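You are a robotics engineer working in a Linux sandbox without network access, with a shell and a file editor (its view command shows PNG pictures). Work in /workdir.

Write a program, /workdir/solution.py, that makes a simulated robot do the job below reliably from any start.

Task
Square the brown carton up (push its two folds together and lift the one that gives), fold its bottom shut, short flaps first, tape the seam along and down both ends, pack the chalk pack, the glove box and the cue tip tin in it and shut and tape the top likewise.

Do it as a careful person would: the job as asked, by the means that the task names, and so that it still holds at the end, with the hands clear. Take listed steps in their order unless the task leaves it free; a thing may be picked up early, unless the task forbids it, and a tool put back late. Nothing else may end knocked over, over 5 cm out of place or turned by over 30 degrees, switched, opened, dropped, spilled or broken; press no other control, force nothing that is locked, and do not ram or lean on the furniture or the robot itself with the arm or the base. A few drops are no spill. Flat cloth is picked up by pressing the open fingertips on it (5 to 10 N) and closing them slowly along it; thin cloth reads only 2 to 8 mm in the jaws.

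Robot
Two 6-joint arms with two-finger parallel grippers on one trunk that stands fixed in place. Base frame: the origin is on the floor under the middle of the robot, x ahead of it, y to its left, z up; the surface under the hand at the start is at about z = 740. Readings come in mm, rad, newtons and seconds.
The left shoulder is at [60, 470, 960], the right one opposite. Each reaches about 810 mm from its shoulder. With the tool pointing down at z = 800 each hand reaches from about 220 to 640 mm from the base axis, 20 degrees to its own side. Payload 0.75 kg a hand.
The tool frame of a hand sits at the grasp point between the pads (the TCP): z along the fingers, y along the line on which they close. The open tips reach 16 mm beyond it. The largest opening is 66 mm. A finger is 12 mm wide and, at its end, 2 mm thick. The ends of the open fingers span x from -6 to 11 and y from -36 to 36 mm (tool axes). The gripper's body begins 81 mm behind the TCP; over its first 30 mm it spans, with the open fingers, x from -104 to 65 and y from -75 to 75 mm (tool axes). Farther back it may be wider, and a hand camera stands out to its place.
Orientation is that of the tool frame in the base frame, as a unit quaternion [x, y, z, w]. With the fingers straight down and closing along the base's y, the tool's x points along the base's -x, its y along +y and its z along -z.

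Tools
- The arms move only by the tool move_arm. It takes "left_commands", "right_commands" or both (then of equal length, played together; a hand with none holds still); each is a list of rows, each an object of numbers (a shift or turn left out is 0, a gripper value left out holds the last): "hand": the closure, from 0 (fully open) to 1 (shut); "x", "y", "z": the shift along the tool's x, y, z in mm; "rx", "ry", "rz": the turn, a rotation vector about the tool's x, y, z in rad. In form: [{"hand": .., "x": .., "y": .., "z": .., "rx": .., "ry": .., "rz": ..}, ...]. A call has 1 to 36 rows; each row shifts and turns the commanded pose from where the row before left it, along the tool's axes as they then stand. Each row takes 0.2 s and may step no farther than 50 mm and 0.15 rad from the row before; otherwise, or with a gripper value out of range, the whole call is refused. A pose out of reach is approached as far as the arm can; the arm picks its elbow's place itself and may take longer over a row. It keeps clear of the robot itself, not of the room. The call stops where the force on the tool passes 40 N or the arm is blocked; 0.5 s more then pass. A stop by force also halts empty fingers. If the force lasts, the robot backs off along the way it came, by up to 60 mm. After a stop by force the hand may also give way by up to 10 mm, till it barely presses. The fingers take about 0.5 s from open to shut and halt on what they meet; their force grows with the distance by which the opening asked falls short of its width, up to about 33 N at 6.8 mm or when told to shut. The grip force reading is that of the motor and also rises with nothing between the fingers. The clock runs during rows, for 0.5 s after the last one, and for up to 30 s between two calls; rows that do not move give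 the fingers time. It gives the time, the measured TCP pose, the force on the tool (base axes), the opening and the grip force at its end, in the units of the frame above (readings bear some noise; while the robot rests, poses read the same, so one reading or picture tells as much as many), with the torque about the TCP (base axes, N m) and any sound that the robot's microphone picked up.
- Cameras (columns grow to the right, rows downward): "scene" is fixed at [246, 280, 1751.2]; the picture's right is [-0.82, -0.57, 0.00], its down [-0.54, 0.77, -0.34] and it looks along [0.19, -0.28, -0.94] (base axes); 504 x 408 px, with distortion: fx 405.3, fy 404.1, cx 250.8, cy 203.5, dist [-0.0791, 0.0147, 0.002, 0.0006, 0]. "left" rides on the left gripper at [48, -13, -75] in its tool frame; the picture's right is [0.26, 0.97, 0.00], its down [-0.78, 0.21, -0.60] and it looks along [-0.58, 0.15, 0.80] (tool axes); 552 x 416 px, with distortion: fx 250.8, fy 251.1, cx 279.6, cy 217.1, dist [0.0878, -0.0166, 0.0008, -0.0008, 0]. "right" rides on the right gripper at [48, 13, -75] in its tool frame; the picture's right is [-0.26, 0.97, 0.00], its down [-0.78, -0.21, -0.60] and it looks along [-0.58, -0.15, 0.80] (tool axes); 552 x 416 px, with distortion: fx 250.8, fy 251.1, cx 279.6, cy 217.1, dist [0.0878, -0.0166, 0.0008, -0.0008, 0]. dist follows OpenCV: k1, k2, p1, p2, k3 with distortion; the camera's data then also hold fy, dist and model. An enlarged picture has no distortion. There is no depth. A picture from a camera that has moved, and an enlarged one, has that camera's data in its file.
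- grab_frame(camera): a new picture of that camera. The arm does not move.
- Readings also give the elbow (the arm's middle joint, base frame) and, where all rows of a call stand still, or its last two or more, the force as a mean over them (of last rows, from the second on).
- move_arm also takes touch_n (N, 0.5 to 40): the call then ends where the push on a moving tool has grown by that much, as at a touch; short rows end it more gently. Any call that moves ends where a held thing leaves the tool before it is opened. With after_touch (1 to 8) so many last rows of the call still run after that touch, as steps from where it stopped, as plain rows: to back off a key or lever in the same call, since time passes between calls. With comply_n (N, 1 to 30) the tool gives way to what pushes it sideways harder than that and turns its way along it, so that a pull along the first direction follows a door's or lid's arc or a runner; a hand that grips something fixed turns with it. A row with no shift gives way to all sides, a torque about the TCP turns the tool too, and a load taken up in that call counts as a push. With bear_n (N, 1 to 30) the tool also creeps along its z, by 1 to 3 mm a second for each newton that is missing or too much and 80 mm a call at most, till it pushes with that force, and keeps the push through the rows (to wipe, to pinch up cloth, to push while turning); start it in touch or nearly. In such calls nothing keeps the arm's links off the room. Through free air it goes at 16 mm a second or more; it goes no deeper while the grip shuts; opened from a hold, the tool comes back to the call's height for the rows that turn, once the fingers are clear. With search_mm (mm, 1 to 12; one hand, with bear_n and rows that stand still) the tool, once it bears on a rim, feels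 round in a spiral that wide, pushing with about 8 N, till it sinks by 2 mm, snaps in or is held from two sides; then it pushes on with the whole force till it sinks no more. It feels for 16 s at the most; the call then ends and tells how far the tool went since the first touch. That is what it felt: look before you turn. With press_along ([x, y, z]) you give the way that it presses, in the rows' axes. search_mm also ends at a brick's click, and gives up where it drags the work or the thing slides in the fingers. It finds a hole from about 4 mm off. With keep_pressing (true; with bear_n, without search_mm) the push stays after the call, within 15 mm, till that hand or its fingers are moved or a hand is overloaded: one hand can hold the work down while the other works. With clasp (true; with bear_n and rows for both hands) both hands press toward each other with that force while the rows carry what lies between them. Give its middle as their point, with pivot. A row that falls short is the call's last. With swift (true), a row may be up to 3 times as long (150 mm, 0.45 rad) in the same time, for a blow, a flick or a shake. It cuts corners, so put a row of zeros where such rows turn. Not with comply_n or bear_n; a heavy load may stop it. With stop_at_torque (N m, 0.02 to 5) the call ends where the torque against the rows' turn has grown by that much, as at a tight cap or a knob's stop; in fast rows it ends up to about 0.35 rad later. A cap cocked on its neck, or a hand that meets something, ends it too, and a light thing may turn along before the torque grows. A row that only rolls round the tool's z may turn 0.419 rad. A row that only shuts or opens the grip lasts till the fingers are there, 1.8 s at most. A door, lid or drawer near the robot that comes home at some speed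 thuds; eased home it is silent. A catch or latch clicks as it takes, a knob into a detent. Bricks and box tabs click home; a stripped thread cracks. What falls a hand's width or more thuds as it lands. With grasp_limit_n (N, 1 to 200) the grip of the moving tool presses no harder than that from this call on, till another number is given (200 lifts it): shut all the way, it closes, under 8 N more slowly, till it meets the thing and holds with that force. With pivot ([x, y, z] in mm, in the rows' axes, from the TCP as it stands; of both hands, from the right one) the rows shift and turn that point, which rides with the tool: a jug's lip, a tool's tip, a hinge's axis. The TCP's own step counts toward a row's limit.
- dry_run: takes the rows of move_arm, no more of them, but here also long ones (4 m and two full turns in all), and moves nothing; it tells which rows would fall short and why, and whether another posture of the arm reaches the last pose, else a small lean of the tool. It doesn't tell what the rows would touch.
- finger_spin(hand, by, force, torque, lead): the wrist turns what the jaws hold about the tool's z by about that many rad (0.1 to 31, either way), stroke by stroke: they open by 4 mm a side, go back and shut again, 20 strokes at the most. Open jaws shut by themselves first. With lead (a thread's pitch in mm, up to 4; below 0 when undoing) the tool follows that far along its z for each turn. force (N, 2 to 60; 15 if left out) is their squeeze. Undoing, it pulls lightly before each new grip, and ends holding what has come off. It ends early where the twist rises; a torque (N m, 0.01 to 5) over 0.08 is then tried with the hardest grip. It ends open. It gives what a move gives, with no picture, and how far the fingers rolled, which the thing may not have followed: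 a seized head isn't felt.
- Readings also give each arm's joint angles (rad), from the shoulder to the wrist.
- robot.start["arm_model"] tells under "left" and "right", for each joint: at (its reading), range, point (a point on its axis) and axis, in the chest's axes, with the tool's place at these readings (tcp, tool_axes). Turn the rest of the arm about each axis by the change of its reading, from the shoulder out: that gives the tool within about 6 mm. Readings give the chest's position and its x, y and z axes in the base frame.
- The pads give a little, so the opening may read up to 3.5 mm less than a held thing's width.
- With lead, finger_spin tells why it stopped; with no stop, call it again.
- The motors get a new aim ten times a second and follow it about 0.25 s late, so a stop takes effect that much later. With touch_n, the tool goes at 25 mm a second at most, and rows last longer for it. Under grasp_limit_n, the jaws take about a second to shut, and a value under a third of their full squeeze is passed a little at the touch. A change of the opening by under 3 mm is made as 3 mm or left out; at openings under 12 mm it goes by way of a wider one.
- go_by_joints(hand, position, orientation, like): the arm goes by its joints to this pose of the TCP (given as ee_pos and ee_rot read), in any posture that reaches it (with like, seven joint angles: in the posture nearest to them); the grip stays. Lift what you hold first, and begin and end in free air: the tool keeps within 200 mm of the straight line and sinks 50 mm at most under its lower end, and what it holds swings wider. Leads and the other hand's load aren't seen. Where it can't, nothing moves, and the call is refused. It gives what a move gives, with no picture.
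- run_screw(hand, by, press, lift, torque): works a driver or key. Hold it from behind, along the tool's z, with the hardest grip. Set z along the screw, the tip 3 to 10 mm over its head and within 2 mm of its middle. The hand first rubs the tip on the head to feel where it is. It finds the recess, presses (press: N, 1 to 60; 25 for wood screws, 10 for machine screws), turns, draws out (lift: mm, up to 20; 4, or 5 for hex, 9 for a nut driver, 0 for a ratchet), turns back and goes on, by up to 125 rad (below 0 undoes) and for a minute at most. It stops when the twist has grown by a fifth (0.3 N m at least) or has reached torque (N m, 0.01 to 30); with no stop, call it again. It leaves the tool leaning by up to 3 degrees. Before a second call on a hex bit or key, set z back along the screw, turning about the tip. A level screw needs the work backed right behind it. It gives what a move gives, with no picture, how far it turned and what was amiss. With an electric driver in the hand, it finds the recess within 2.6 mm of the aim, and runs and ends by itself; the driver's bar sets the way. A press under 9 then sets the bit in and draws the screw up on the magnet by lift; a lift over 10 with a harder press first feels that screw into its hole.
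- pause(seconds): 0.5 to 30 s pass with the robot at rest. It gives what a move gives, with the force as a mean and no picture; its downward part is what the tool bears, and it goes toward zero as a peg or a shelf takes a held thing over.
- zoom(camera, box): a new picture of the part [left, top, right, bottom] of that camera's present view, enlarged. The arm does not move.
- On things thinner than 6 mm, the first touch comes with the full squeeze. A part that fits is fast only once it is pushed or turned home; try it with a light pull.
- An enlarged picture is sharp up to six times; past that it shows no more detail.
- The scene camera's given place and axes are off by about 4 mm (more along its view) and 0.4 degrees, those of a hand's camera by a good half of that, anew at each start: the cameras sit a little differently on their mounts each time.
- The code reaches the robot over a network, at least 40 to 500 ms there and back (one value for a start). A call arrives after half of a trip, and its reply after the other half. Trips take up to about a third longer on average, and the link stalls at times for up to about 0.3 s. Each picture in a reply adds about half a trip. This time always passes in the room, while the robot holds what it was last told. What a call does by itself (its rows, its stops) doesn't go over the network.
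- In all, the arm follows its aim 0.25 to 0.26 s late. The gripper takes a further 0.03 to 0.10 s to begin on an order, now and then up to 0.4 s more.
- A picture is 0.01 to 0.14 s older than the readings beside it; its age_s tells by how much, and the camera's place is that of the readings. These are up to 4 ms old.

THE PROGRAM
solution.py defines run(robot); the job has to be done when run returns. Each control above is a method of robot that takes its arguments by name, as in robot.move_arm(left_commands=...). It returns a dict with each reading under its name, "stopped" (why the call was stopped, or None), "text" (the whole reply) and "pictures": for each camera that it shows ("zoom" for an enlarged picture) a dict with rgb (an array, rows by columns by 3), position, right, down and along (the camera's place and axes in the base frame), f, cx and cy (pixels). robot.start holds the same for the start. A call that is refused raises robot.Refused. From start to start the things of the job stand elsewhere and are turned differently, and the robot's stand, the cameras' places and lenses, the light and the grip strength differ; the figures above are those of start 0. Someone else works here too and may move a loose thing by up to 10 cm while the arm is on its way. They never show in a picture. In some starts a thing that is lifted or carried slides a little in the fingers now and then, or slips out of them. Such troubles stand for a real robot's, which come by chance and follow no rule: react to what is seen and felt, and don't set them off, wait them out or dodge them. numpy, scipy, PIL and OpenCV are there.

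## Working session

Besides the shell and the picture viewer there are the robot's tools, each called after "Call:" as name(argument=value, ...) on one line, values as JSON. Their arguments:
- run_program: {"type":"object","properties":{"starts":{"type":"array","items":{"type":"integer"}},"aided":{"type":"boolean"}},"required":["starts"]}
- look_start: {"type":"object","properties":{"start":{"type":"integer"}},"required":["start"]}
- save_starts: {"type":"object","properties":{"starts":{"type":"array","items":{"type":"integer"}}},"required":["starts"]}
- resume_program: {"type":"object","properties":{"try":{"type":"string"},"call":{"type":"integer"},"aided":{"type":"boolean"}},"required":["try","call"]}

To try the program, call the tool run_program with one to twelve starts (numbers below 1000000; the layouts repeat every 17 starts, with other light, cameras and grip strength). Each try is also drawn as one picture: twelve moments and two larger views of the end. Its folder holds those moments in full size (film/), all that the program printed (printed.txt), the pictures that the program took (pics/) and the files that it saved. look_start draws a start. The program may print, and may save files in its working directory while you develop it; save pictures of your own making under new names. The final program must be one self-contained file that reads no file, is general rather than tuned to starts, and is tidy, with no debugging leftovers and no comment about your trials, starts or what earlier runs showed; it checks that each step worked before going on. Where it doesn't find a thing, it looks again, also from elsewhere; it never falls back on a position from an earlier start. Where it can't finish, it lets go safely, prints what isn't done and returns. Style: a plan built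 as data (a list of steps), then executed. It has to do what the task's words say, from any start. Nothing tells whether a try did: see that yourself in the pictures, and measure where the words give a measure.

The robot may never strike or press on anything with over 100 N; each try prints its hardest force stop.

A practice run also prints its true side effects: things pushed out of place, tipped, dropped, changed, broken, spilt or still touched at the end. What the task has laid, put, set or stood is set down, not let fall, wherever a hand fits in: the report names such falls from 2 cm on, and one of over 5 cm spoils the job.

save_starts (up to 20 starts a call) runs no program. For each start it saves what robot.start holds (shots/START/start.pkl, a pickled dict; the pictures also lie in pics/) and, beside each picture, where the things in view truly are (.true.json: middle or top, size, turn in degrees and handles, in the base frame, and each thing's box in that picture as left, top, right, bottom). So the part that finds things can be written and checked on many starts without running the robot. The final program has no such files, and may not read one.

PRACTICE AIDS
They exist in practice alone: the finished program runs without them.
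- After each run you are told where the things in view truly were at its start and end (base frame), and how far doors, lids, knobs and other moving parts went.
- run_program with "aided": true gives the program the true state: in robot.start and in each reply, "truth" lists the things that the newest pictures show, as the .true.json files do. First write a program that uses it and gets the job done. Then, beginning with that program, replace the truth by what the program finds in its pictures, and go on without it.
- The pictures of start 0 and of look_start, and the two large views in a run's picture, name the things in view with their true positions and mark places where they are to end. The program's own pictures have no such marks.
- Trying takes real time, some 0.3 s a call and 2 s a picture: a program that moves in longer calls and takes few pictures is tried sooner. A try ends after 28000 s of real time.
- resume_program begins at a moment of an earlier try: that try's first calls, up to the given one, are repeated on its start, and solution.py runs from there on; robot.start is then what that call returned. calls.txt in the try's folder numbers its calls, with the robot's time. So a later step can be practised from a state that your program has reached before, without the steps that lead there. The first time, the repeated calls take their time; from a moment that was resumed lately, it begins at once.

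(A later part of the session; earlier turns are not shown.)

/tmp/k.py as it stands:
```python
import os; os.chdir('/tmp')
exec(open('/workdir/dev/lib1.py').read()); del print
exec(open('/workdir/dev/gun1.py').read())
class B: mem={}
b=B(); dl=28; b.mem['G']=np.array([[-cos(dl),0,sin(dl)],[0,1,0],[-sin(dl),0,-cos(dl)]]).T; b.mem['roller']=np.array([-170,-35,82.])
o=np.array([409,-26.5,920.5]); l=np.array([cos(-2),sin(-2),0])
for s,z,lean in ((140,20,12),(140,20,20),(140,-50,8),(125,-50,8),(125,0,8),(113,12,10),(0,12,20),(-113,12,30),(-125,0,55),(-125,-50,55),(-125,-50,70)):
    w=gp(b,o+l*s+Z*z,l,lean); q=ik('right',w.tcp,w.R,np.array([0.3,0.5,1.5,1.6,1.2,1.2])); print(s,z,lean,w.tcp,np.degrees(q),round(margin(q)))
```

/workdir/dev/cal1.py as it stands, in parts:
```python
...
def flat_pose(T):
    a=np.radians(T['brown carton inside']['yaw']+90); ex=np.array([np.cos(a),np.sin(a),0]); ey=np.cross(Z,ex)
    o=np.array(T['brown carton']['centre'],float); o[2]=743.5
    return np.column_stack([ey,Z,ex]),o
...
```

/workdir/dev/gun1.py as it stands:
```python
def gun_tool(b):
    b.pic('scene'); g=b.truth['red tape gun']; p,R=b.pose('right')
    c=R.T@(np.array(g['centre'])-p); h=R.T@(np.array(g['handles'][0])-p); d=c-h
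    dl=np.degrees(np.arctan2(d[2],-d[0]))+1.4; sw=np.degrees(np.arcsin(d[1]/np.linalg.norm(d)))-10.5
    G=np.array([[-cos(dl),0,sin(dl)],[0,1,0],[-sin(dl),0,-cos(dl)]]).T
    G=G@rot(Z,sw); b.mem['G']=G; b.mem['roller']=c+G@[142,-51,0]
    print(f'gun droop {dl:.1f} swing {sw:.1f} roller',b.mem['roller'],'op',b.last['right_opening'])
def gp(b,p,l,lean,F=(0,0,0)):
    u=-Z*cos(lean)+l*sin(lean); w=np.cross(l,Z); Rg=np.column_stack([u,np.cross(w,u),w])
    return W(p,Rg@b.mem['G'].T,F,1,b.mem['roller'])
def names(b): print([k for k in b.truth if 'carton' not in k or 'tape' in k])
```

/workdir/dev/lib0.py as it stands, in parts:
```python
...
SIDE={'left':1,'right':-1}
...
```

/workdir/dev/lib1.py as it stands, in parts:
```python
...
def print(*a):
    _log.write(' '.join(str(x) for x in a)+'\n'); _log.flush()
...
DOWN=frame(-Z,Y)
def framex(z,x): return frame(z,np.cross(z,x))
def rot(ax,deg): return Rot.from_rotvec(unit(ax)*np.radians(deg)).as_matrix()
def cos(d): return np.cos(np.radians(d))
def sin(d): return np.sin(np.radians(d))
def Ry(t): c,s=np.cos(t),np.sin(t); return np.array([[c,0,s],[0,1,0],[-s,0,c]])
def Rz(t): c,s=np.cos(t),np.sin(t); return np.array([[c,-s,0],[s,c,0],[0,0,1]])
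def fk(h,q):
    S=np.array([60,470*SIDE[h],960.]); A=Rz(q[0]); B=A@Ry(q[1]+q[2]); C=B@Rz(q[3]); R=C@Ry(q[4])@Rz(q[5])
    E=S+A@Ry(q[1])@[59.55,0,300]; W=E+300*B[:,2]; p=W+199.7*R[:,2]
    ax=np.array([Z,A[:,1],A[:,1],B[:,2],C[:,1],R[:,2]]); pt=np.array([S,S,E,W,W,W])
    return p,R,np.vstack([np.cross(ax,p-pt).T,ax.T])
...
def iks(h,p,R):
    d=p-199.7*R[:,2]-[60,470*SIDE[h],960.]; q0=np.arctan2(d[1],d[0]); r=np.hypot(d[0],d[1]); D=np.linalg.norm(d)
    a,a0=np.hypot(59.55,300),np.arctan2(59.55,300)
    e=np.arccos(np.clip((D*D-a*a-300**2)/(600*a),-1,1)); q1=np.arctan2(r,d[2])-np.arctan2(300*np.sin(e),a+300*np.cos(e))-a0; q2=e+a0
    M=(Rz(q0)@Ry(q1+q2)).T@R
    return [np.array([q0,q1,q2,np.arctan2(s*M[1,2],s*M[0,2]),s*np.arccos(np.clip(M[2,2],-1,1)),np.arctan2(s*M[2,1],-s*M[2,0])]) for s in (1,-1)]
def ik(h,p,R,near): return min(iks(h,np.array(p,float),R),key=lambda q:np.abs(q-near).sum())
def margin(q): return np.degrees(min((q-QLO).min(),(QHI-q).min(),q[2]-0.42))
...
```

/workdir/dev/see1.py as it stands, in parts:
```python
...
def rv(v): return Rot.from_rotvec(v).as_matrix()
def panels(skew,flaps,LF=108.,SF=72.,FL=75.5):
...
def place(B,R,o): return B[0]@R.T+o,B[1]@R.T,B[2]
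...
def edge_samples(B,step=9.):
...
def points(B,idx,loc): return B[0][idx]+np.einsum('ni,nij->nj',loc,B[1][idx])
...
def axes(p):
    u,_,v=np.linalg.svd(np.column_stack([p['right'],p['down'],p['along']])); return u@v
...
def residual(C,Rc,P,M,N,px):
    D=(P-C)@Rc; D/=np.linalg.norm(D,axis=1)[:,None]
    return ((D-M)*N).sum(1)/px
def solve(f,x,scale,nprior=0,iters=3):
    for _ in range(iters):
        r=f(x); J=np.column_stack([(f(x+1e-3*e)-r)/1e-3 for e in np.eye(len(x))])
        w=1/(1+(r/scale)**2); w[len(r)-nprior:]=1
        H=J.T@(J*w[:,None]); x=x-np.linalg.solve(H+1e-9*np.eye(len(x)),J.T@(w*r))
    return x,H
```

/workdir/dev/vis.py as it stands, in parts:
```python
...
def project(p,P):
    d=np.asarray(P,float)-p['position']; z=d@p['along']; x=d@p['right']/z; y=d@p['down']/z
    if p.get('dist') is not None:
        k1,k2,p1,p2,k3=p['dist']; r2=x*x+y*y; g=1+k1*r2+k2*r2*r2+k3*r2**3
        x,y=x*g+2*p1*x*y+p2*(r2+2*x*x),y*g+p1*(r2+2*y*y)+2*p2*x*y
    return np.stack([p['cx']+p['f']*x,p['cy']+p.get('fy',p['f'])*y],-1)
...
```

View /tmp/m1.png

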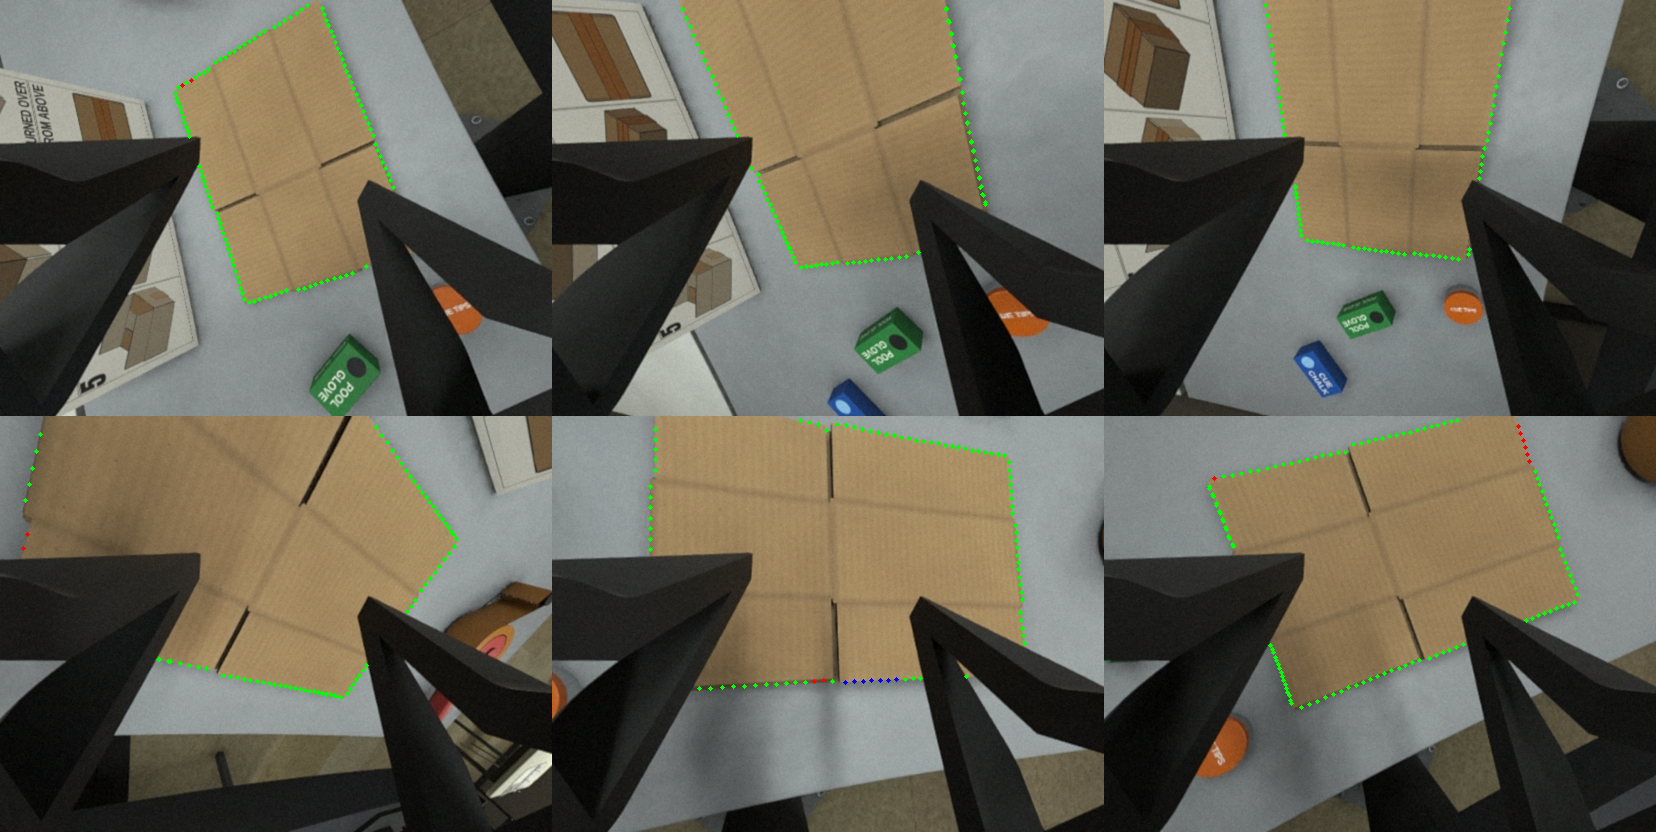

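```bash
cd /workdir && python3 dev/cal1.py runs/031_start12 >/dev/null; python3 dev/cal1.py runs/031_start5 >/dev/null; cat > dev/cal2.py <<'EOF'
import sys,pickle,os; sys.path.insert(0,'/workdir/dev')
os.chdir('/tmp'); exec(open('/workdir/dev/lib1.py').read()); del print
from see1 import axes,rv
from scipy.optimize import least_squares
np.set_printoptions(precision=2,suppress=True,linewidth=200)
def gravity(h,q):
    S=np.array([60,470*SIDE[h],960.]); A=Rz(q[0]); B=A@Ry(q[1]+q[2]); C=B@Rz(q[3]); R=C@Ry(q[4])@Rz(q[5])
    E=S+A@Ry(q[1])@[59.55,0,300]; Wr=E+300*B[:,2]
    ax=[Z,A[:,1],A[:,1],B[:,2],C[:,1],R[:,2]]; pt=[S,S,E,Wr,Wr,Wr]
    M=[(1,7.8,S+A@Ry(q[1])@[20,0,205]),(2,7.2,E+180*B[:,2]),(4,1.1,Wr+45*R[:,2]),(5,6.5,Wr+R@[-10,0,95])]
    return np.array([sum(np.cross(c-pt[j],-Z*m)@ax[j] for k,m,c in M if k>=j) for j in range(6)])/1000
def load(d,h):
    res,T=pickle.load(open(f'/workdir/runs/{d}/fit.pkl','rb')); D=[]
    for n,p,e,x,H,r,*_ in res:
        if n!=h or len(r)<55 or np.median(np.abs(r))>0.35: continue
        q,(pp,R),qc,lag=e; q=ik(h,pp,R,q); Rc=axes(p)
        cov=np.linalg.inv(H)*0.8**2+np.diag([.4,.4,.4,.06,.06,.06])**2
        D.append(dict(q=q,lag=lag,mp=R.T@(p['position']-pp),mR=R.T@Rc,C=p['position']+x[:3],R=rv(np.radians(x[3:]))@Rc,L=np.linalg.cholesky(np.linalg.inv(cov)).T,tau=gravity(h,q),qc=qc))
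    return D
TERMS=dict(off=(6,3),mount=(6,[3,3,3,.4,.4,.4]),base=(6,[4,4,4,.4,.4,.4]),flex=(6,2),back=(6,1),lag=(6,1),sin=(6,2),cos=(6,2),link=(4,3),gain=(6,2))
def resid(h,D,use,x,raw=False):
    P={k:np.zeros(v[0]) for k,v in TERMS.items()}; i=0; pr=[]
    for k in use: n=TERMS[k][0]; P[k]=x[i:i+n]; pr.append(P[k]/TERMS[k][1]); i+=n
    out=[]
    for d in D:
        q=d['q']; dq=P['off']+P['flex']*d['tau']+P['back']*np.tanh(d['tau']/0.03)+P['lag']*d['lag']+P['sin']*np.sin(q)+P['cos']*np.cos(q)+P['gain']*q
        q=q+np.radians(dq); p,R,_=fk(h,q); S=np.array([60,470*SIDE[h],960.])
        A=Rz(q[0]); p=p+A@Ry(q[1])@[P['link'][0],0,P['link'][1]]+A@Ry(q[1]+q[2])@[P['link'][2],0,P['link'][3]]
        Rb=rv(np.radians(P['base'][3:])); C=S+P['base'][:3]+Rb@(p+R@(d['mp']+P['mount'][:3])-S); Rc=Rb@R@rv(np.radians(P['mount'][3:]))@d['mR']
        e=np.r_[d['C']-C,np.degrees(Rot.from_matrix(d['R']@Rc.T).as_rotvec())]
        out.append(e if raw else d['L']@e)
    return (np.array(out),P) if raw else np.r_[np.ravel(out),np.concatenate(pr)]
if __name__=='__main__':
  for use in (['off'],['off','mount'],['off','mount','flex'],['off','mount','back'],['off','mount','lag'],['off','mount','base'],['off','mount','sin','cos'],['off','mount','link'],['off','mount','flex','back']):
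    s=''
    for d in ('031_start0','031_start12','031_start5'):
        for h in SIDE:
            D=load(d,h); r=least_squares(lambda x:resid(h,D,use,x),np.zeros(sum(TERMS[k][0] for k in use)),loss='soft_l1',f_scale=2,max_nfev=8)
            e,P=resid(h,D,use,r.x,True); s+=f' | {r.cost/len(D):.1f} {np.median(np.linalg.norm(e[:,:3],axis=1)):.1f}mm {np.median(np.linalg.norm(e[:,3:],axis=1)):.2f}'
            if len(use)==4 and 'flex' in use: print(d,h,len(D),{k:P[k] for k in use})
    print(use,s)
EOF
time python3 dev/cal2.py
```

```text
['off']  | 9.7 3.4mm 0.40 | 6.0 3.7mm 0.45 | 7.7 3.3mm 0.45 | 9.3 3.5mm 0.38 | 9.6 2.9mm 0.44 | 8.2 4.3mm 0.54
['off', 'mount']  | 5.6 2.9mm 0.38 | 3.5 3.2mm 0.44 | 5.4 2.8mm 0.40 | 4.2 2.6mm 0.32 | 6.8 3.0mm 0.50 | 4.6 3.4mm 0.48
['off', 'mount', 'flex']  | 6.5 2.9mm 0.45 | 3.3 3.1mm 0.43 | 12.1 3.1mm 0.69 | 15.1 4.2mm 0.45 | 13.2 3.2mm 0.56 | 5.5 4.1mm 0.61
['off', 'mount', 'back']  | 5.8 3.1mm 0.42 | 3.5 3.4mm 0.44 | 5.4 2.8mm 0.39 | 3.9 2.5mm 0.33 | 6.6 2.7mm 0.49 | 4.5 3.4mm 0.47
['off', 'mount', 'lag']  | 8.1 2.6mm 0.40 | 3.5 3.2mm 0.43 | 5.2 2.8mm 0.40 | 3.6 3.1mm 0.41 | 6.8 2.8mm 0.51 | 4.6 3.3mm 0.48
['off', 'mount', 'base']  | 4.8 2.1mm 0.28 | 2.3 2.4mm 0.30 | 3.1 2.5mm 0.22 | 2.3 2.2mm 0.30 | 3.8 2.1mm 0.24 | 2.2 2.6mm 0.38
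['off', 'mount', 'sin', 'cos']  | 4.8 2.7mm 0.36 | 3.0 3.0mm 0.40 | 4.5 2.8mm 0.41 | 5.1 2.2mm 0.40 | 6.5 2.9mm 0.45 | 4.2 3.2mm 0.45
['off', 'mount', 'link']  | 5.3 2.7mm 0.37 | 3.2 3.1mm 0.42 | 5.1 3.1mm 0.41 | 3.7 2.4mm 0.30 | 5.5 3.0mm 0.47 | 4.3 3.3mm 0.48
031_start0 left 35 {'off': array([ 1.2 , -0.04, -0.06, -2.59,  1.7 ,  2.13]), 'mount': array([-0.11, -0.07,  0.16, -0.18, -0.15,  2.18]), 'flex': array([ 0.  ,  0.02, -0.05,  0.02, -0.19, -0.  ]), 'back': array([ 0.  , -0.04, -0.06, -0.05,  0.13, -0.06])}
031_start0 right 36 {'off': array([-0.91, -0.16,  0.07,  2.31, -0.03, -2.49]), 'mount': array([-1.88,  0.27, -0.57,  0.13,  0.1 , -0.79]), 'flex': array([-0.  ,  0.03,  0.03, -0.11, -0.1 , -0.05]), 'back': array([-0.  , -0.1 ,  0.02, -0.  ,  0.04,  0.08])}
031_start12 left 36 {'off': array([-0.23, -0.62, -0.03,  0.13, -1.01, -1.41]), 'mount': array([ 0.39, -0.03, -0.33,  0.19,  0.12, -1.38]), 'flex': array([ 0.  ,  0.09,  0.11, -0.04, -0.05, -0.01]), 'back': array([-0.  , -0.61, -0.03, -0.02,  0.05, -0.12])}
031_start12 right 35 {'off': array([ 0.67, -0.02,  0.11, -1.71, -0.52, -0.97]), 'mount': array([ 0.03,  0.01, -0.08,  0.02, -0.02, -0.97]), 'flex': array([-0.  , -0.  , -0.17,  0.14,  0.08, -0.  ]), 'back': array([ 0.  , -0.02,  0.11,  0.27,  0.11, -0.07])}
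031_start5 left 36 {'off': array([-0.43, -0.01,  0.01,  0.24, -0.01,  0.59]), 'mount': array([-0.03, -0.07, -0.02,  0.18, -0.06,  0.65]), 'flex': array([-0.  , -0.04,  0.03,  0.01,  0.  , -0.01]), 'back': array([ 0.  , -0.01,  0.01,  0.02,  0.  , -0.11])}
031_start5 right 36 {'off': array([-0.76, -0.09,  0.06,  1.79,  0.95, -0.21]), 'mount': array([ 0.82,  0.52, -0.01, -0.12, -0.12, -0.4 ]), 'flex': array([ 0.  , -0.01, -0.06,  0.09,  0.14,  0.01]), 'back': array([-0.  , -0.08,  0.06,  0.02, -0.03,  0.09])}
['off', 'mount', 'flex', 'back']  | 9.1 3.4mm 0.46 | 3.6 3.4mm 0.43 | 8.4 3.1mm 0.39 | 18.6 4.4mm 0.65 | 13.2 3.2mm 0.53 | 4.9 3.7mm 0.54
real	0m43.555s
user	0m42.878s
sys	0m0.123s
```

```bash
cd /workdir && cat > dev/cal3.py <<'EOF'
exec(open('/workdir/dev/cal2.py').read().split('TERMS=')[0])
from see1 import *
from cal1 import flat_pose
def loadall(d):
    res,T=pickle.load(open(f'/workdir/runs/{d}/fit.pkl','rb')); D=[]
    for n,p,e,x,H,r,k,M,N,px in res:
        if len(r)<55 or np.median(np.abs(r))>0.35: continue
        g=np.abs(r)<1.2; Rc=axes(p); d=dict(h=n,k=k[g],M=M[g],N=N[g],px=px[g],C0=p['position'],R0=Rc)
        if n!='scene':
            q,(pp,R),qc,lag=e; q=ik(n,pp,R,q); d.update(q=q,lag=lag,mp=R.T@(p['position']-pp),mR=R.T@Rc,tau=gravity(n,q))
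        D.append(d)
    return D,T
S=edge_samples(panels(2,np.zeros((2,4))))
ARM=dict(off=[3]*6,mount=[2,2,2,.25,.25,.25],base=[4,4,4,.4,.4,.4],flex=[1]*6,back=[1]*6,lag=[1]*6,sin=[1]*6,cos=[1]*6,link=[2]*4)
def fit(D,T,use,dims=False):
    pri={(h,k):np.array(ARM[k],float) for h in SIDE for k in use}; pri['scene']=np.array([4,4,6,.4,.4,.4]); pri['c']=np.array([50.,50,10])
    if dims: pri['d']=np.array([2.,2,2,2,2,2,2])
    sig=np.concatenate(list(pri.values())); R0,o0=flat_pose(T)
    def un(x):
        P={};i=0
        for k,v in pri.items(): P[k]=x[i:i+len(v)]; i+=len(v)
        return P
    def cam(d,P):
        h=d['h']
        if h=='scene': return d['C0']+P[h][:3],rv(np.radians(P[h][3:]))@d['R0']
        g=lambda k:P.get((h,k),np.zeros(len(ARM[k])))
        q=d['q']; q=q+np.radians(g('off')+g('flex')*d['tau']+g('back')*np.tanh(d['tau']/0.03)+g('lag')*d['lag']+g('sin')*np.sin(q)+g('cos')*np.cos(q))
        p,R,_=fk(h,q); Sh=np.array([60,470*SIDE[h],960.]); A=Rz(q[0]); L=g('link'); p=p+A@Ry(q[1])@[L[0],0,L[1]]+A@Ry(q[1]+q[2])@[L[2],0,L[3]]
        Rb=rv(np.radians(g('base')[3:])); return Sh+g('base')[:3]+Rb@(p+R@(d['mp']+g('mount')[:3])-Sh),Rb@R@rv(np.radians(g('mount')[3:]))@d['mR']
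    cache={}
    def f(x):
        P=un(x); B=panels(2,np.zeros((2,4))); loc=S[1]
        if dims:
            e=P['d']; hs=B[2].copy(); ce=B[0].copy()
            for i in range(12):
                short=(i//3)%2
                if i%3: hs[i,0]+=e[short]; hs[i,2]+=e[2+short]/2; ce[i]+=B[1][i,2]*e[2+short]/2
                else: hs[i,0]+=e[4]
            ce[:,1]+=e[5]; loc=loc*(hs/B[2])[S[0]]; B=[ce,B[1],hs]
        Pt=points(place(B,rot(Z,P['c'][2])@R0,o0+[*P['c'][:2],0]),S[0],loc); out=[]
        for j,d in enumerate(D):
            key=(j,)+tuple(np.concatenate([v for k,v in P.items() if k==d['h'] or k[0]==d['h']]))
            if key not in cache: cache[key]=cam(d,P)
            out.append(residual(*cache[key],Pt[d['k']],d['M'],d['N'],d['px'])+(P['d'][6] if dims else 0))
        return np.r_[np.concatenate(out),x/sig*3]
    x=np.zeros(len(sig))
    for sc,it in ((20,2),(2,1),(1,2)): x,H=solve(f,x,sc,len(sig),it)
    r=f(x)[:-len(sig)]; return un(x),np.median(np.abs(r)),np.sqrt(np.mean(np.minimum(r*r,9)))
if __name__=='__main__':
  for d in ('031_start0','031_start12','031_start5'):
    D,T=loadall(d)
    for use,dims in ((['off'],0),(['off','mount'],0),(['off','mount'],1),(['off','mount','flex'],1),(['off','mount','back'],1),(['off','mount','lag'],1),(['off','mount','base'],1),(['off','mount','link'],1),(['off','mount','sin','cos'],1)):
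        P,m,s=fit(D,T,use,dims); print(d[4:],use[-1],dims,f'{m:.2f} {s:.2f}','c',P['c'],*[P[h,use[-1]] for h in SIDE],*([P['d']] if dims and len(use)==2 else []))
EOF
time python3 dev/cal3.py
```

```text
start0 off 0 0.59 0.98 c [-0.58  2.93  0.08] [ 1.39 -0.29  0.09 -2.76  1.76  4.86] [-0.72 -0.05  0.07  2.35 -0.03 -3.4 ]
start0 mount 0 0.26 0.45 c [-1.69  2.72  0.23] [-0.89 -1.72  1.1  -0.14 -0.21  0.06] [-1.63  0.59  0.45  0.09  0.03 -0.04]
start0 mount 1 0.19 0.34 c [-1.91  2.68  0.13] [-1.02 -1.4   0.48 -0.09 -0.14  0.06] [-1.54  0.38  0.26  0.03  0.04 -0.04] [-0.66  0.45  0.66  1.08  0.56  0.15 -0.48]
start0 flex 1 0.18 0.33 c [-2.13  2.51  0.13] [ 0.   -0.   -0.03  0.07 -0.04 -0.04] [ 0.    0.01  0.02 -0.03 -0.11  0.01]
start0 back 1 0.19 0.34 c [-2.15  2.84  0.15] [ 0.   -0.03  0.01  0.03 -0.01 -0.  ] [ 0.   -0.01  0.01  0.01 -0.01 -0.01]
start0 lag 1 0.19 0.34 c [-1.88  2.75  0.14] [ 0.   -0.   -0.   -0.01  0.01  0.02] [ 0.01 -0.    0.01  0.01  0.01  0.02]
start0 base 1 0.17 0.33 c [-1.6  1.  -0.1] [ 2.26  0.44  0.02 -0.04  0.17  0.02] [-0.93 -1.32 -0.2   0.08 -0.12 -0.01]
start0 link 1 0.18 0.33 c [-3.08  2.34  0.1 ] [-0.23 -1.01  0.23  0.1 ] [-0.13 -0.58  0.18 -0.76]
start0 cos 1 0.18 0.32 c [-2.87  2.22  0.08] [-0.14  0.04  0.01 -0.06 -0.01 -0.01] [-0.21 -0.17 -0.01 -0.01 -0.05 -0.02]
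start12 off 0 0.48 0.83 c [5.03 1.46 0.06] [ 0.14  0.09 -0.41  0.07 -0.75 -2.7 ] [ 0.64 -0.51  0.16 -1.97 -1.4  -2.2 ]
start12 mount 0 0.26 0.52 c [ 3.46  0.05 -0.31] [ 0.75  0.66 -0.31 -0.01  0.11 -0.03] [ 2.58  0.44 -3.59 -0.08 -0.25 -0.01]
start12 mount 1 0.22 0.44 c [ 3.48  0.01 -0.37] [ 0.77  0.62 -0.38 -0.03  0.12 -0.03] [ 2.61  0.24 -3.25 -0.13 -0.27 -0.01] [-0.55  0.05  0.3   0.61  0.57  0.03 -0.23]
start12 flex 1 0.22 0.44 c [ 3.16 -0.09 -0.39] [ 0.   -0.01  0.04 -0.24 -0.11 -0.03] [ 0.    0.01 -0.02  0.12  0.07 -0.02]
start12 back 1 0.22 0.43 c [ 3.55  0.04 -0.36] [ 0.    0.02 -0.03 -0.05 -0.04 -0.01] [ 0.    0.01 -0.01  0.02  0.02 -0.01]
start12 lag 1 0.20 0.42 c [ 3.47  0.05 -0.4 ] [ 0.   -0.01 -0.01 -0.02 -0.01  0.01] [ 0.03  0.01 -0.   -0.01 -0.01 -0.02]
start12 base 1 0.20 0.42 c [ 5.3   0.34 -0.37] [ 0.55 -1.41 -0.32 -0.19 -0.18  0.  ] [ 0.5   1.68 -0.57 -0.03 -0.27  0.01]
start12 link 1 0.21 0.43 c [ 5.19 -1.01 -0.43] [0.28 1.29 0.59 0.68] [0.1  0.41 0.48 0.65]
start12 cos 1 0.21 0.42 c [ 4.12  0.04 -0.39] [ 0.03 -0.14 -0.11  0.04  0.16  0.  ] [-0.39  0.05 -0.14  0.04  0.06  0.03]
start5 off 0 0.58 0.97 c [ 3.21 -1.72 -0.03] [-0.3   0.11 -0.48  0.35 -0.02  2.16] [-1.15 -0.21 -0.17  1.76  0.89 -1.22]
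start5 mount 0 0.29 0.53 c [ 0.4  -1.69  0.26] [-0.93 -0.94 -0.88  0.22  0.02  0.03] [ 1.92  1.9  -0.62  0.05 -0.23 -0.02]
start5 mount 1 0.22 0.39 c [ 0.11 -0.75  0.12] [-0.76 -0.87 -1.36  0.2   0.01  0.02] [ 1.89  1.78 -0.31 -0.01 -0.24 -0.02] [-1.24 -0.6   0.22  0.4  -0.09  1.69 -0.11]
start5 flex 1 0.21 0.38 c [-0.14 -0.9   0.09] [ 0.   -0.   -0.03  0.09  0.02 -0.  ] [ 0.    0.   -0.04  0.22  0.12  0.06]
start5 back 1 0.21 0.39 c [-0.06 -0.86  0.12] [ 0.   -0.01 -0.03  0.01 -0.01 -0.01] [ 0.   -0.04  0.    0.01 -0.02  0.02]
start5 lag 1 0.21 0.39 c [-0.11 -0.68  0.11] [-0.01  0.   -0.01 -0.01 -0.01 -0.01] [ 0.    0.01 -0.01 -0.01 -0.01 -0.03]
start5 base 1 0.16 0.33 c [0.55 0.18 0.26] [-0.29  0.79 -0.07 -0.06  0.32 -0.01] [ 2.15 -0.5  -0.94  0.24  0.47 -0.01]
start5 link 1 0.21 0.38 c [-0.88  0.1   0.18] [-0.19 -1.11  0.08 -0.47] [-0.15 -0.6   0.2   0.27]
start5 cos 1 0.20 0.37 c [-0.84 -1.18  0.09] [-0.11  0.42  0.09  0.01  0.16 -0.05] [-0.01  0.1   0.09  0.15  0.06  0.01]
real	0m33.627s
user	0m47.322s
sys	0m0.226s
```

```bash
cd /workdir && python3 - <<'EOF'
import json,numpy as np
for s in range(17):
    T={}
    for c in ('scene','left','right'):
        for t in json.load(open(f'shots/{s}/pics/000_{c}.true.json'))['things']: T[t['name']]=t
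    f=lambda n:(f"({T[n]['centre'][0]:.0f},{T[n]['centre'][1]:.0f},{T[n]['yaw']:.0f})" if n in T else '-')
    t=T['brown carton inside']; a=np.radians(t['yaw']+90); o=np.array(t['top'][:2])+44.5*np.array([np.cos(a),np.sin(a)])
    print(s,o.round(),t['yaw']+90,*[f(n) for n in ('chalk pack','glove box','cue tip tin','red tape gun','leaflet')],[k for k in T if 'carton' not in k and k not in ('chalk pack','glove box','cue tip tin','red tape gun','leaflet')])
EOF
cat > /tmp/k3.py <<'EOF'
exec(open('/tmp/k.py').read().split('class B')[0])
def path(c,top,psi,gam,flip,l0,l1):
    dl=90-gam; G=np.array([[-cos(dl),0,sin(dl)],[0,1,0],[-sin(dl),0,-cos(dl)]]).T
    if flip: G=rot(Z,180)@G
    class B: mem=dict(G=G,roller=G@[184,-34,3])
    l=np.array([cos(psi),sin(psi),0]); o=np.array([*c,top])
    K=[(145,15,15),(140,-55,8),(125,-55,8),(125,0,8),(113,12,8),(60,12,l0),(-20,12,l1),(-113,12,58),(-125,0,58),(-125,-68,58),(-130,-62,28),(-160,-50,40),(-150,60,30)]
    q=None; Q=[]
    for a,d in zip(K,K[1:]):
        for t in np.linspace(0,1,9)[1:]:
            s,z,lean=np.array(a)*(1-t)+np.array(d)*t; w=gp(B,o+l*s+Z*z,l,lean)
            q=iks('right',w.tcp,w.R)[0] if q is None else ik('right',w.tcp,w.R,q); Q.append(q)
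    Q=np.array(Q); return min(margin(q) for q in Q),np.degrees(np.abs(Q[:,4]).min()),np.degrees(np.abs(np.diff(Q,axis=0)).max()),np.degrees(Q[[0,-1]])
for gam in (45,55,65,75,85):
  for flip in (0,1):
    s=''
    for psi in (-40,-25,-10,5,20):
        best=max(((min(min(r[0] for r in R_),min(r[1] for r in R_)),min(r[0] for r in R_),min(r[1] for r in R_)) for l0,l1 in ((8,8),(8,35),(30,58),(58,58)) for R_ in [[path((400,-50),top,psi,gam,flip,l0,l1) for top in (918.7,846.5)]]))
        s+=f' | psi{psi}: m{best[1]:.0f} q4 {best[2]:.0f}'
    print(gam,flip,s)
EOF
python3 /tmp/k3.py
```

```text
0 [452. -30.] -1.0 (568,332,122) (475,191,31) (331,147,-173) - - []
1 [384. -36.] -3.0 (556,271,-160) (427,231,-108) (411,334,-95) (423,-438,-12) - []
2 [438. -87.] 5.0 (570,246,94) (458,222,12) (424,88,31) - (772,-27,-94) []
3 [404. -55.] 0.0 (589,180,60) (482,286,-53) (297,103,47) (434,-463,5) - []
4 [424. -56.] -24.0 (512,155,-159) (352,291,-149) (283,110,-2) (483,-450,1) (731,-142,-88) []
5 [424. -86.] 2.0 (672,221,-28) (469,90,34) (347,236,-24) - - []
6 [454. -55.] 0.0 (668,146,9) (440,253,138) (547,111,-84) - - []
7 [344.  -6.] 2.0 (431,296,-161) (658,181,106) (549,-10,-177) - - []
8 [454. -55.] 0.0 (616,193,-109) (497,154,-129) (409,254,49) - - []
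9 [419. -29.] 14.0 (553,288,-11) (359,341,113) (397,142,-5) - - []
10 [331. -54.] 11.0 (542,228,-133) (420,133,118) (294,215,-159) (450,-455,19) - []
11 [427. -49.] 10.0 (603,145,176) (424,163,-155) (281,214,167) (449,-411,-9) - []
12 [ 466. -128.] -11.0 (553,269,-41) (413,80,-8) (390,193,-8) - - []
13 [454. -55.] 0.0 (620,269,-163) (552,107,0) (470,214,68) - - []
14 [351. -79.] 23.0 (354,232,-168) (481,130,114) (527,-5,6) - - []
15 [454. -55.] 0.0 (643,159,-134) (472,116,-47) (387,232,-81) (484,-463,5) (829,-130,-90) []
16 [413. -84.] 24.0 (685,148,124) (522,268,-144) (439,147,125) - - []
45 0  | psi-40: m-3 q4 23 | psi-25: m-1 q4 24 | psi-10: m5 q4 11 | psi5: m-13 q4 2 | psi20: m-13 q4 5
45 1  | psi-40: m13 q4 23 | psi-25: m34 q4 31 | psi-10: m22 q4 20 | psi5: m-13 q4 2 | psi20: m-13 q4 5
55 0  | psi-40: m-2 q4 11 | psi-25: m9 q4 9 | psi-10: m28 q4 5 | psi5: m-3 q4 2 | psi20: m-13 q4 14
55 1  | psi-40: m21 q4 11 | psi-25: m36 q4 15 | psi-10: m34 q4 7 | psi5: m1 q4 2 | psi20: m-13 q4 14
65 0  | psi-40: m17 q4 3 | psi-25: m6 q4 5 | psi-10: m0 q4 1 | psi5: m-3 q4 7 | psi20: m-13 q4 34
65 1  | psi-40: m24 q4 3 | psi-25: m26 q4 5 | psi-10: m3 q4 3 | psi5: m-4 q4 7 | psi20: m-13 q4 34
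75 0  | psi-40: m-0 q4 3 | psi-25: m-2 q4 8 | psi-10: m-4 q4 3 | psi5: m2 q4 23 | psi20: m-13 q4 53
75 1  | psi-40: m3 q4 5 | psi-25: m4 q4 5 | psi-10: m-4 q4 3 | psi5: m-4 q4 23 | psi20: m-13 q4 53
85 0  | psi-40: m-2 q4 21 | psi-25: m-3 q4 22 | psi-10: m-5 q4 15 | psi5: m18 q4 38 | psi20: m-13 q4 68
85 1  | psi-40: m-2 q4 21 | psi-25: m-3 q4 22 | psi-10: m-5 q4 15 | psi5: m-5 q4 38 | psi20: m-13 q4 68
```

```bash
cd /workdir && cat > /tmp/k3.py <<'EOF'
exec(open('/tmp/k.py').read().split('class B')[0])
def path(c,top,psi,gam,l0,l1,lf=56):
    dl=90-gam; G=np.array([[-cos(dl),0,sin(dl)],[0,1,0],[-sin(dl),0,-cos(dl)]]).T
    class B: mem=dict(G=G,roller=G@[184,-34,3])
    l=np.array([cos(psi),sin(psi),0]); o=np.array([*c,top])
    K=[(142,10,28),(142,-20,20),(140,-52,12),(125,-52,12),(125,-25,19),(125,0,25),(113,12,28),(60,12,l0),(-20,12,l1),(-113,12,lf),(-125,0,lf),(-125,-66,lf),(-130,-62,28),(-160,-50,40)]
    q=None; Q=[]
    for a,d in zip(K,K[1:]):
        for t in np.linspace(0,1,9):
            s,z,lean=np.array(a)*(1-t)+np.array(d)*t; w=gp(B,o+l*s+Z*z,l,lean)
            q=iks('right',w.tcp,w.R)[0] if q is None else ik('right',w.tcp,w.R,q); Q.append(q)
    Q=np.array(Q); return np.degrees(Q[:,2].min()-0.42),np.degrees(np.abs(Q[:,4]).min()),175-np.degrees(np.abs(Q[:,[3,5]]).max()),Q
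for c in ((400,-50),(390,-80),(395,-110)):
  for gam in (55,62,70,78):
    s=''
    for psi in (5,12,20,28):
        R_=max(([path(c,top,psi,gam,l0,l1) for top in (918.7,846.5)] for l0,l1 in ((28,28),(28,45),(45,56),(56,56))),key=lambda R_:min(min(r[1],r[2]) for r in R_))
        s+=f' | psi{psi}: reach {R_[0][0]:.0f}/{R_[1][0]:.0f} q4 {R_[0][1]:.0f}/{R_[1][1]:.0f} roll {R_[0][2]:.0f}/{R_[1][2]:.0f}'
    print(c,gam,s)
EOF
python3 /tmp/k3.py
```

```text
(400, -50) 55  | psi5: reach 24/35 q4 2/9 roll 31/-3 | psi12: reach 7/23 q4 3/17 roll 3/-3 | psi20: reach -13/1 q4 14/28 roll 21/10 | psi28: reach -13/-13 q4 38/43 roll 60/42
(400, -50) 62  | psi5: reach 28/38 q4 7/21 roll -3/-4 | psi12: reach 13/26 q4 14/29 roll -0/-2 | psi20: reach -13/5 q4 28/40 roll 37/24 | psi28: reach -13/-13 q4 51/55 roll 66/52
(400, -50) 70  | psi5: reach 32/40 q4 20/34 roll -5/-5 | psi12: reach 17/27 q4 28/42 roll 19/13 | psi20: reach -13/6 q4 44/53 roll 48/38 | psi28: reach -13/-13 q4 63/66 roll 71/63
(400, -50) 78  | psi5: reach 34/40 q4 33/47 roll 11/8 | psi12: reach 20/27 q4 43/55 roll 32/27 | psi20: reach -13/4 q4 58/65 roll 56/49 | psi28: reach -13/-13 q4 74/75 roll 75/71
(390, -80) 55  | psi5: reach 35/45 q4 2/9 roll 37/-4 | psi12: reach 24/35 q4 1/17 roll -5/-4 | psi20: reach 5/22 q4 14/27 roll 25/11 | psi28: reach -13/1 q4 43/46 roll 69/47
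(390, -80) 62  | psi5: reach 39/47 q4 6/21 roll 13/-4 | psi12: reach 27/37 q4 12/29 roll -1/-3 | psi20: reach 9/23 q4 29/41 roll 42/27 | psi28: reach -13/2 q4 56/58 roll 72/58
(390, -80) 70  | psi5: reach 42/48 q4 19/35 roll -4/-5 | psi12: reach 30/38 q4 27/43 roll 20/14 | psi20: reach 13/24 q4 46/56 roll 52/41 | psi28: reach -13/0 q4 69/69 roll 76/69
(390, -80) 78  | psi5: reach 43/49 q4 33/49 roll 11/8 | psi12: reach 32/38 q4 43/57 roll 34/28 | psi20: reach 15/23 q4 61/68 roll 60/53 | psi28: reach -13/-4 q4 79/78 roll 81/77
(395, -110) 55  | psi5: reach 39/48 q4 3/16 roll 8/-3 | psi12: reach 29/39 q4 3/20 roll 6/-2 | psi20: reach 14/28 q4 22/30 roll 45/21 | psi28: reach -13/12 q4 55/55 roll 79/61
(395, -110) 62  | psi5: reach 42/50 q4 7/23 roll -3/-5 | psi12: reach 32/41 q4 12/31 roll 8/3 | psi20: reach 17/28 q4 38/46 roll 56/37 | psi28: reach -13/12 q4 66/64 roll 80/70
(395, -110) 70  | psi5: reach 44/51 q4 19/37 roll -2/-3 | psi12: reach 34/41 q4 30/46 roll 30/21 | psi20: reach 19/28 q4 55/61 roll 63/52 | psi28: reach -13/11 q4 75/73 roll 83/79
(395, -110) 78  | psi5: reach 46/51 q4 34/52 roll 17/13 | psi12: reach 35/41 q4 47/61 roll 43/36 | psi20: reach 20/28 q4 68/73 roll 69/63 | psi28: reach -13/9 q4 84/82 roll 85/86
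```

```bash
cd /workdir && cat > /tmp/c4.py <<'EOF'
exec(open('/workdir/dev/cal3.py').read().split("if __name__")[0])
rng=np.random.default_rng(0)
def tips(P):
    out=[]
    for h,s in SIDE.items():
        for p,R in (([420,s*100-30,745],rot(X,-s*25)@DOWN),([420,s*110-30,870],framex([0,-s,-.2],-Z)),([400,s*40-30,920],framex([0,-s,-.8],[0,-s,0]))):
            q=iks(h,np.array(p,float),R)[0]; pt,Rt,_=fk(h,q+np.radians(P[h,'off'])); out.append(pt+16*Rt[:,2]-[*P['c'][:2],0])
    return np.array(out)
for d in ('031_start0','031_start12','031_start5'):
    D,T=loadall(d); P0=fit(D,T,['off','mount','base'],1)[0]; P1=fit(D,T,['off','mount'],1)[0]; t0=tips(P1); print(d,'scene',P1['scene'],'dims',P1['d'])
    for n in (6,10,16):
        E=[]
        for k in range(4):
            sub=[x for x in D if x['h']=='scene']+[x for h in SIDE for x in rng.permutation([x for x in D if x['h']==h])[:n]]
            E.append(tips(fit(sub,T,['off','mount'],0)[0])-t0)
        E=np.array(E); print(n,'mean',E.mean((0,1)),'rms',np.sqrt((E**2).mean((0,1))),'max',np.abs(E).max((0,1)))
EOF
python3 /tmp/c4.py; cat > /tmp/g1.py <<'EOF'
import sys,pickle; sys.path.insert(0,'/workdir/dev')
from vis import *; from see1 import axes,rv
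out,T=pickle.load(open('/workdir/runs/031_start0/cal.pkl','rb')); res,_=pickle.load(open('/workdir/runs/031_start0/fit.pkl','rb'))
ims=[]
for name,half in (('cue tip tin',45),):
    c=np.array(T[name]['centre'],float); L=[]
    for e in out:
        p=e[1]; d=c-p['position']
        if e[0]=='scene' or d@p['along']<0.7*np.linalg.norm(d): continue
        u,v=project(p,c); w=int(half*p['f']/(d@p['along']))
        if w<u<552-w and w<v<416-w and p['rgb'][int(v),int(u),0]>90: L.append((abs(d[2])/np.linalg.norm(d),cv2.resize(p['rgb'][int(v)-w:int(v)+w,int(u)-w:int(u)+w,::-1],(220,220),interpolation=cv2.INTER_CUBIC)))
    L.sort(key=lambda a:a[0]); ims=[a[1] for a in L[::max(1,len(L)//5)][:5]]
cv2.imwrite('/tmp/m1.png',np.hstack(ims))
EOF
python3 /tmp/g1.py
```

```text
031_start0 scene [-1.5   1.09 -2.64  0.25  0.32  0.32] dims [-0.66  0.45  0.66  1.08  0.56  0.15 -0.48]
6 mean [ 0.1   0.49 -0.08] rms [0.27 0.65 0.33] max [0.59 1.37 0.85]
10 mean [0.05 0.14 0.1 ] rms [0.23 0.36 0.39] max [0.47 0.78 0.93]
16 mean [0.02 0.1  0.14] rms [0.14 0.13 0.27] max [0.32 0.27 0.52]
031_start12 scene [-1.36 -0.19  0.51 -0.08  0.21 -0.07] dims [-0.55  0.05  0.3   0.61  0.57  0.03 -0.23]
6 mean [-0.34 -0.48  0.95] rms [0.45 0.86 1.23] max [1.05 1.55 2.53]
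10 mean [-0.26 -0.15  0.56] rms [0.39 0.54 0.59] max [0.93 1.05 0.93]
16 mean [-0.1  -0.07  0.1 ] rms [0.17 0.25 0.32] max [0.42 0.44 0.64]
031_start5 scene [-2.23 -0.52 -0.15  0.02  0.02  0.08] dims [-1.24 -0.6   0.22  0.4  -0.09  1.69 -0.11]
6 mean [ 0.24  0.45 -1.11] rms [0.56 1.   1.29] max [1.39 2.13 2.27]
10 mean [ 0.52  0.83 -1.29] rms [0.68 1.   1.44] max [1.3  1.87 2.41]
16 mean [ 0.27  0.61 -1.41] rms [0.35 0.71 1.52] max [0.84 1.29 2.13]
```

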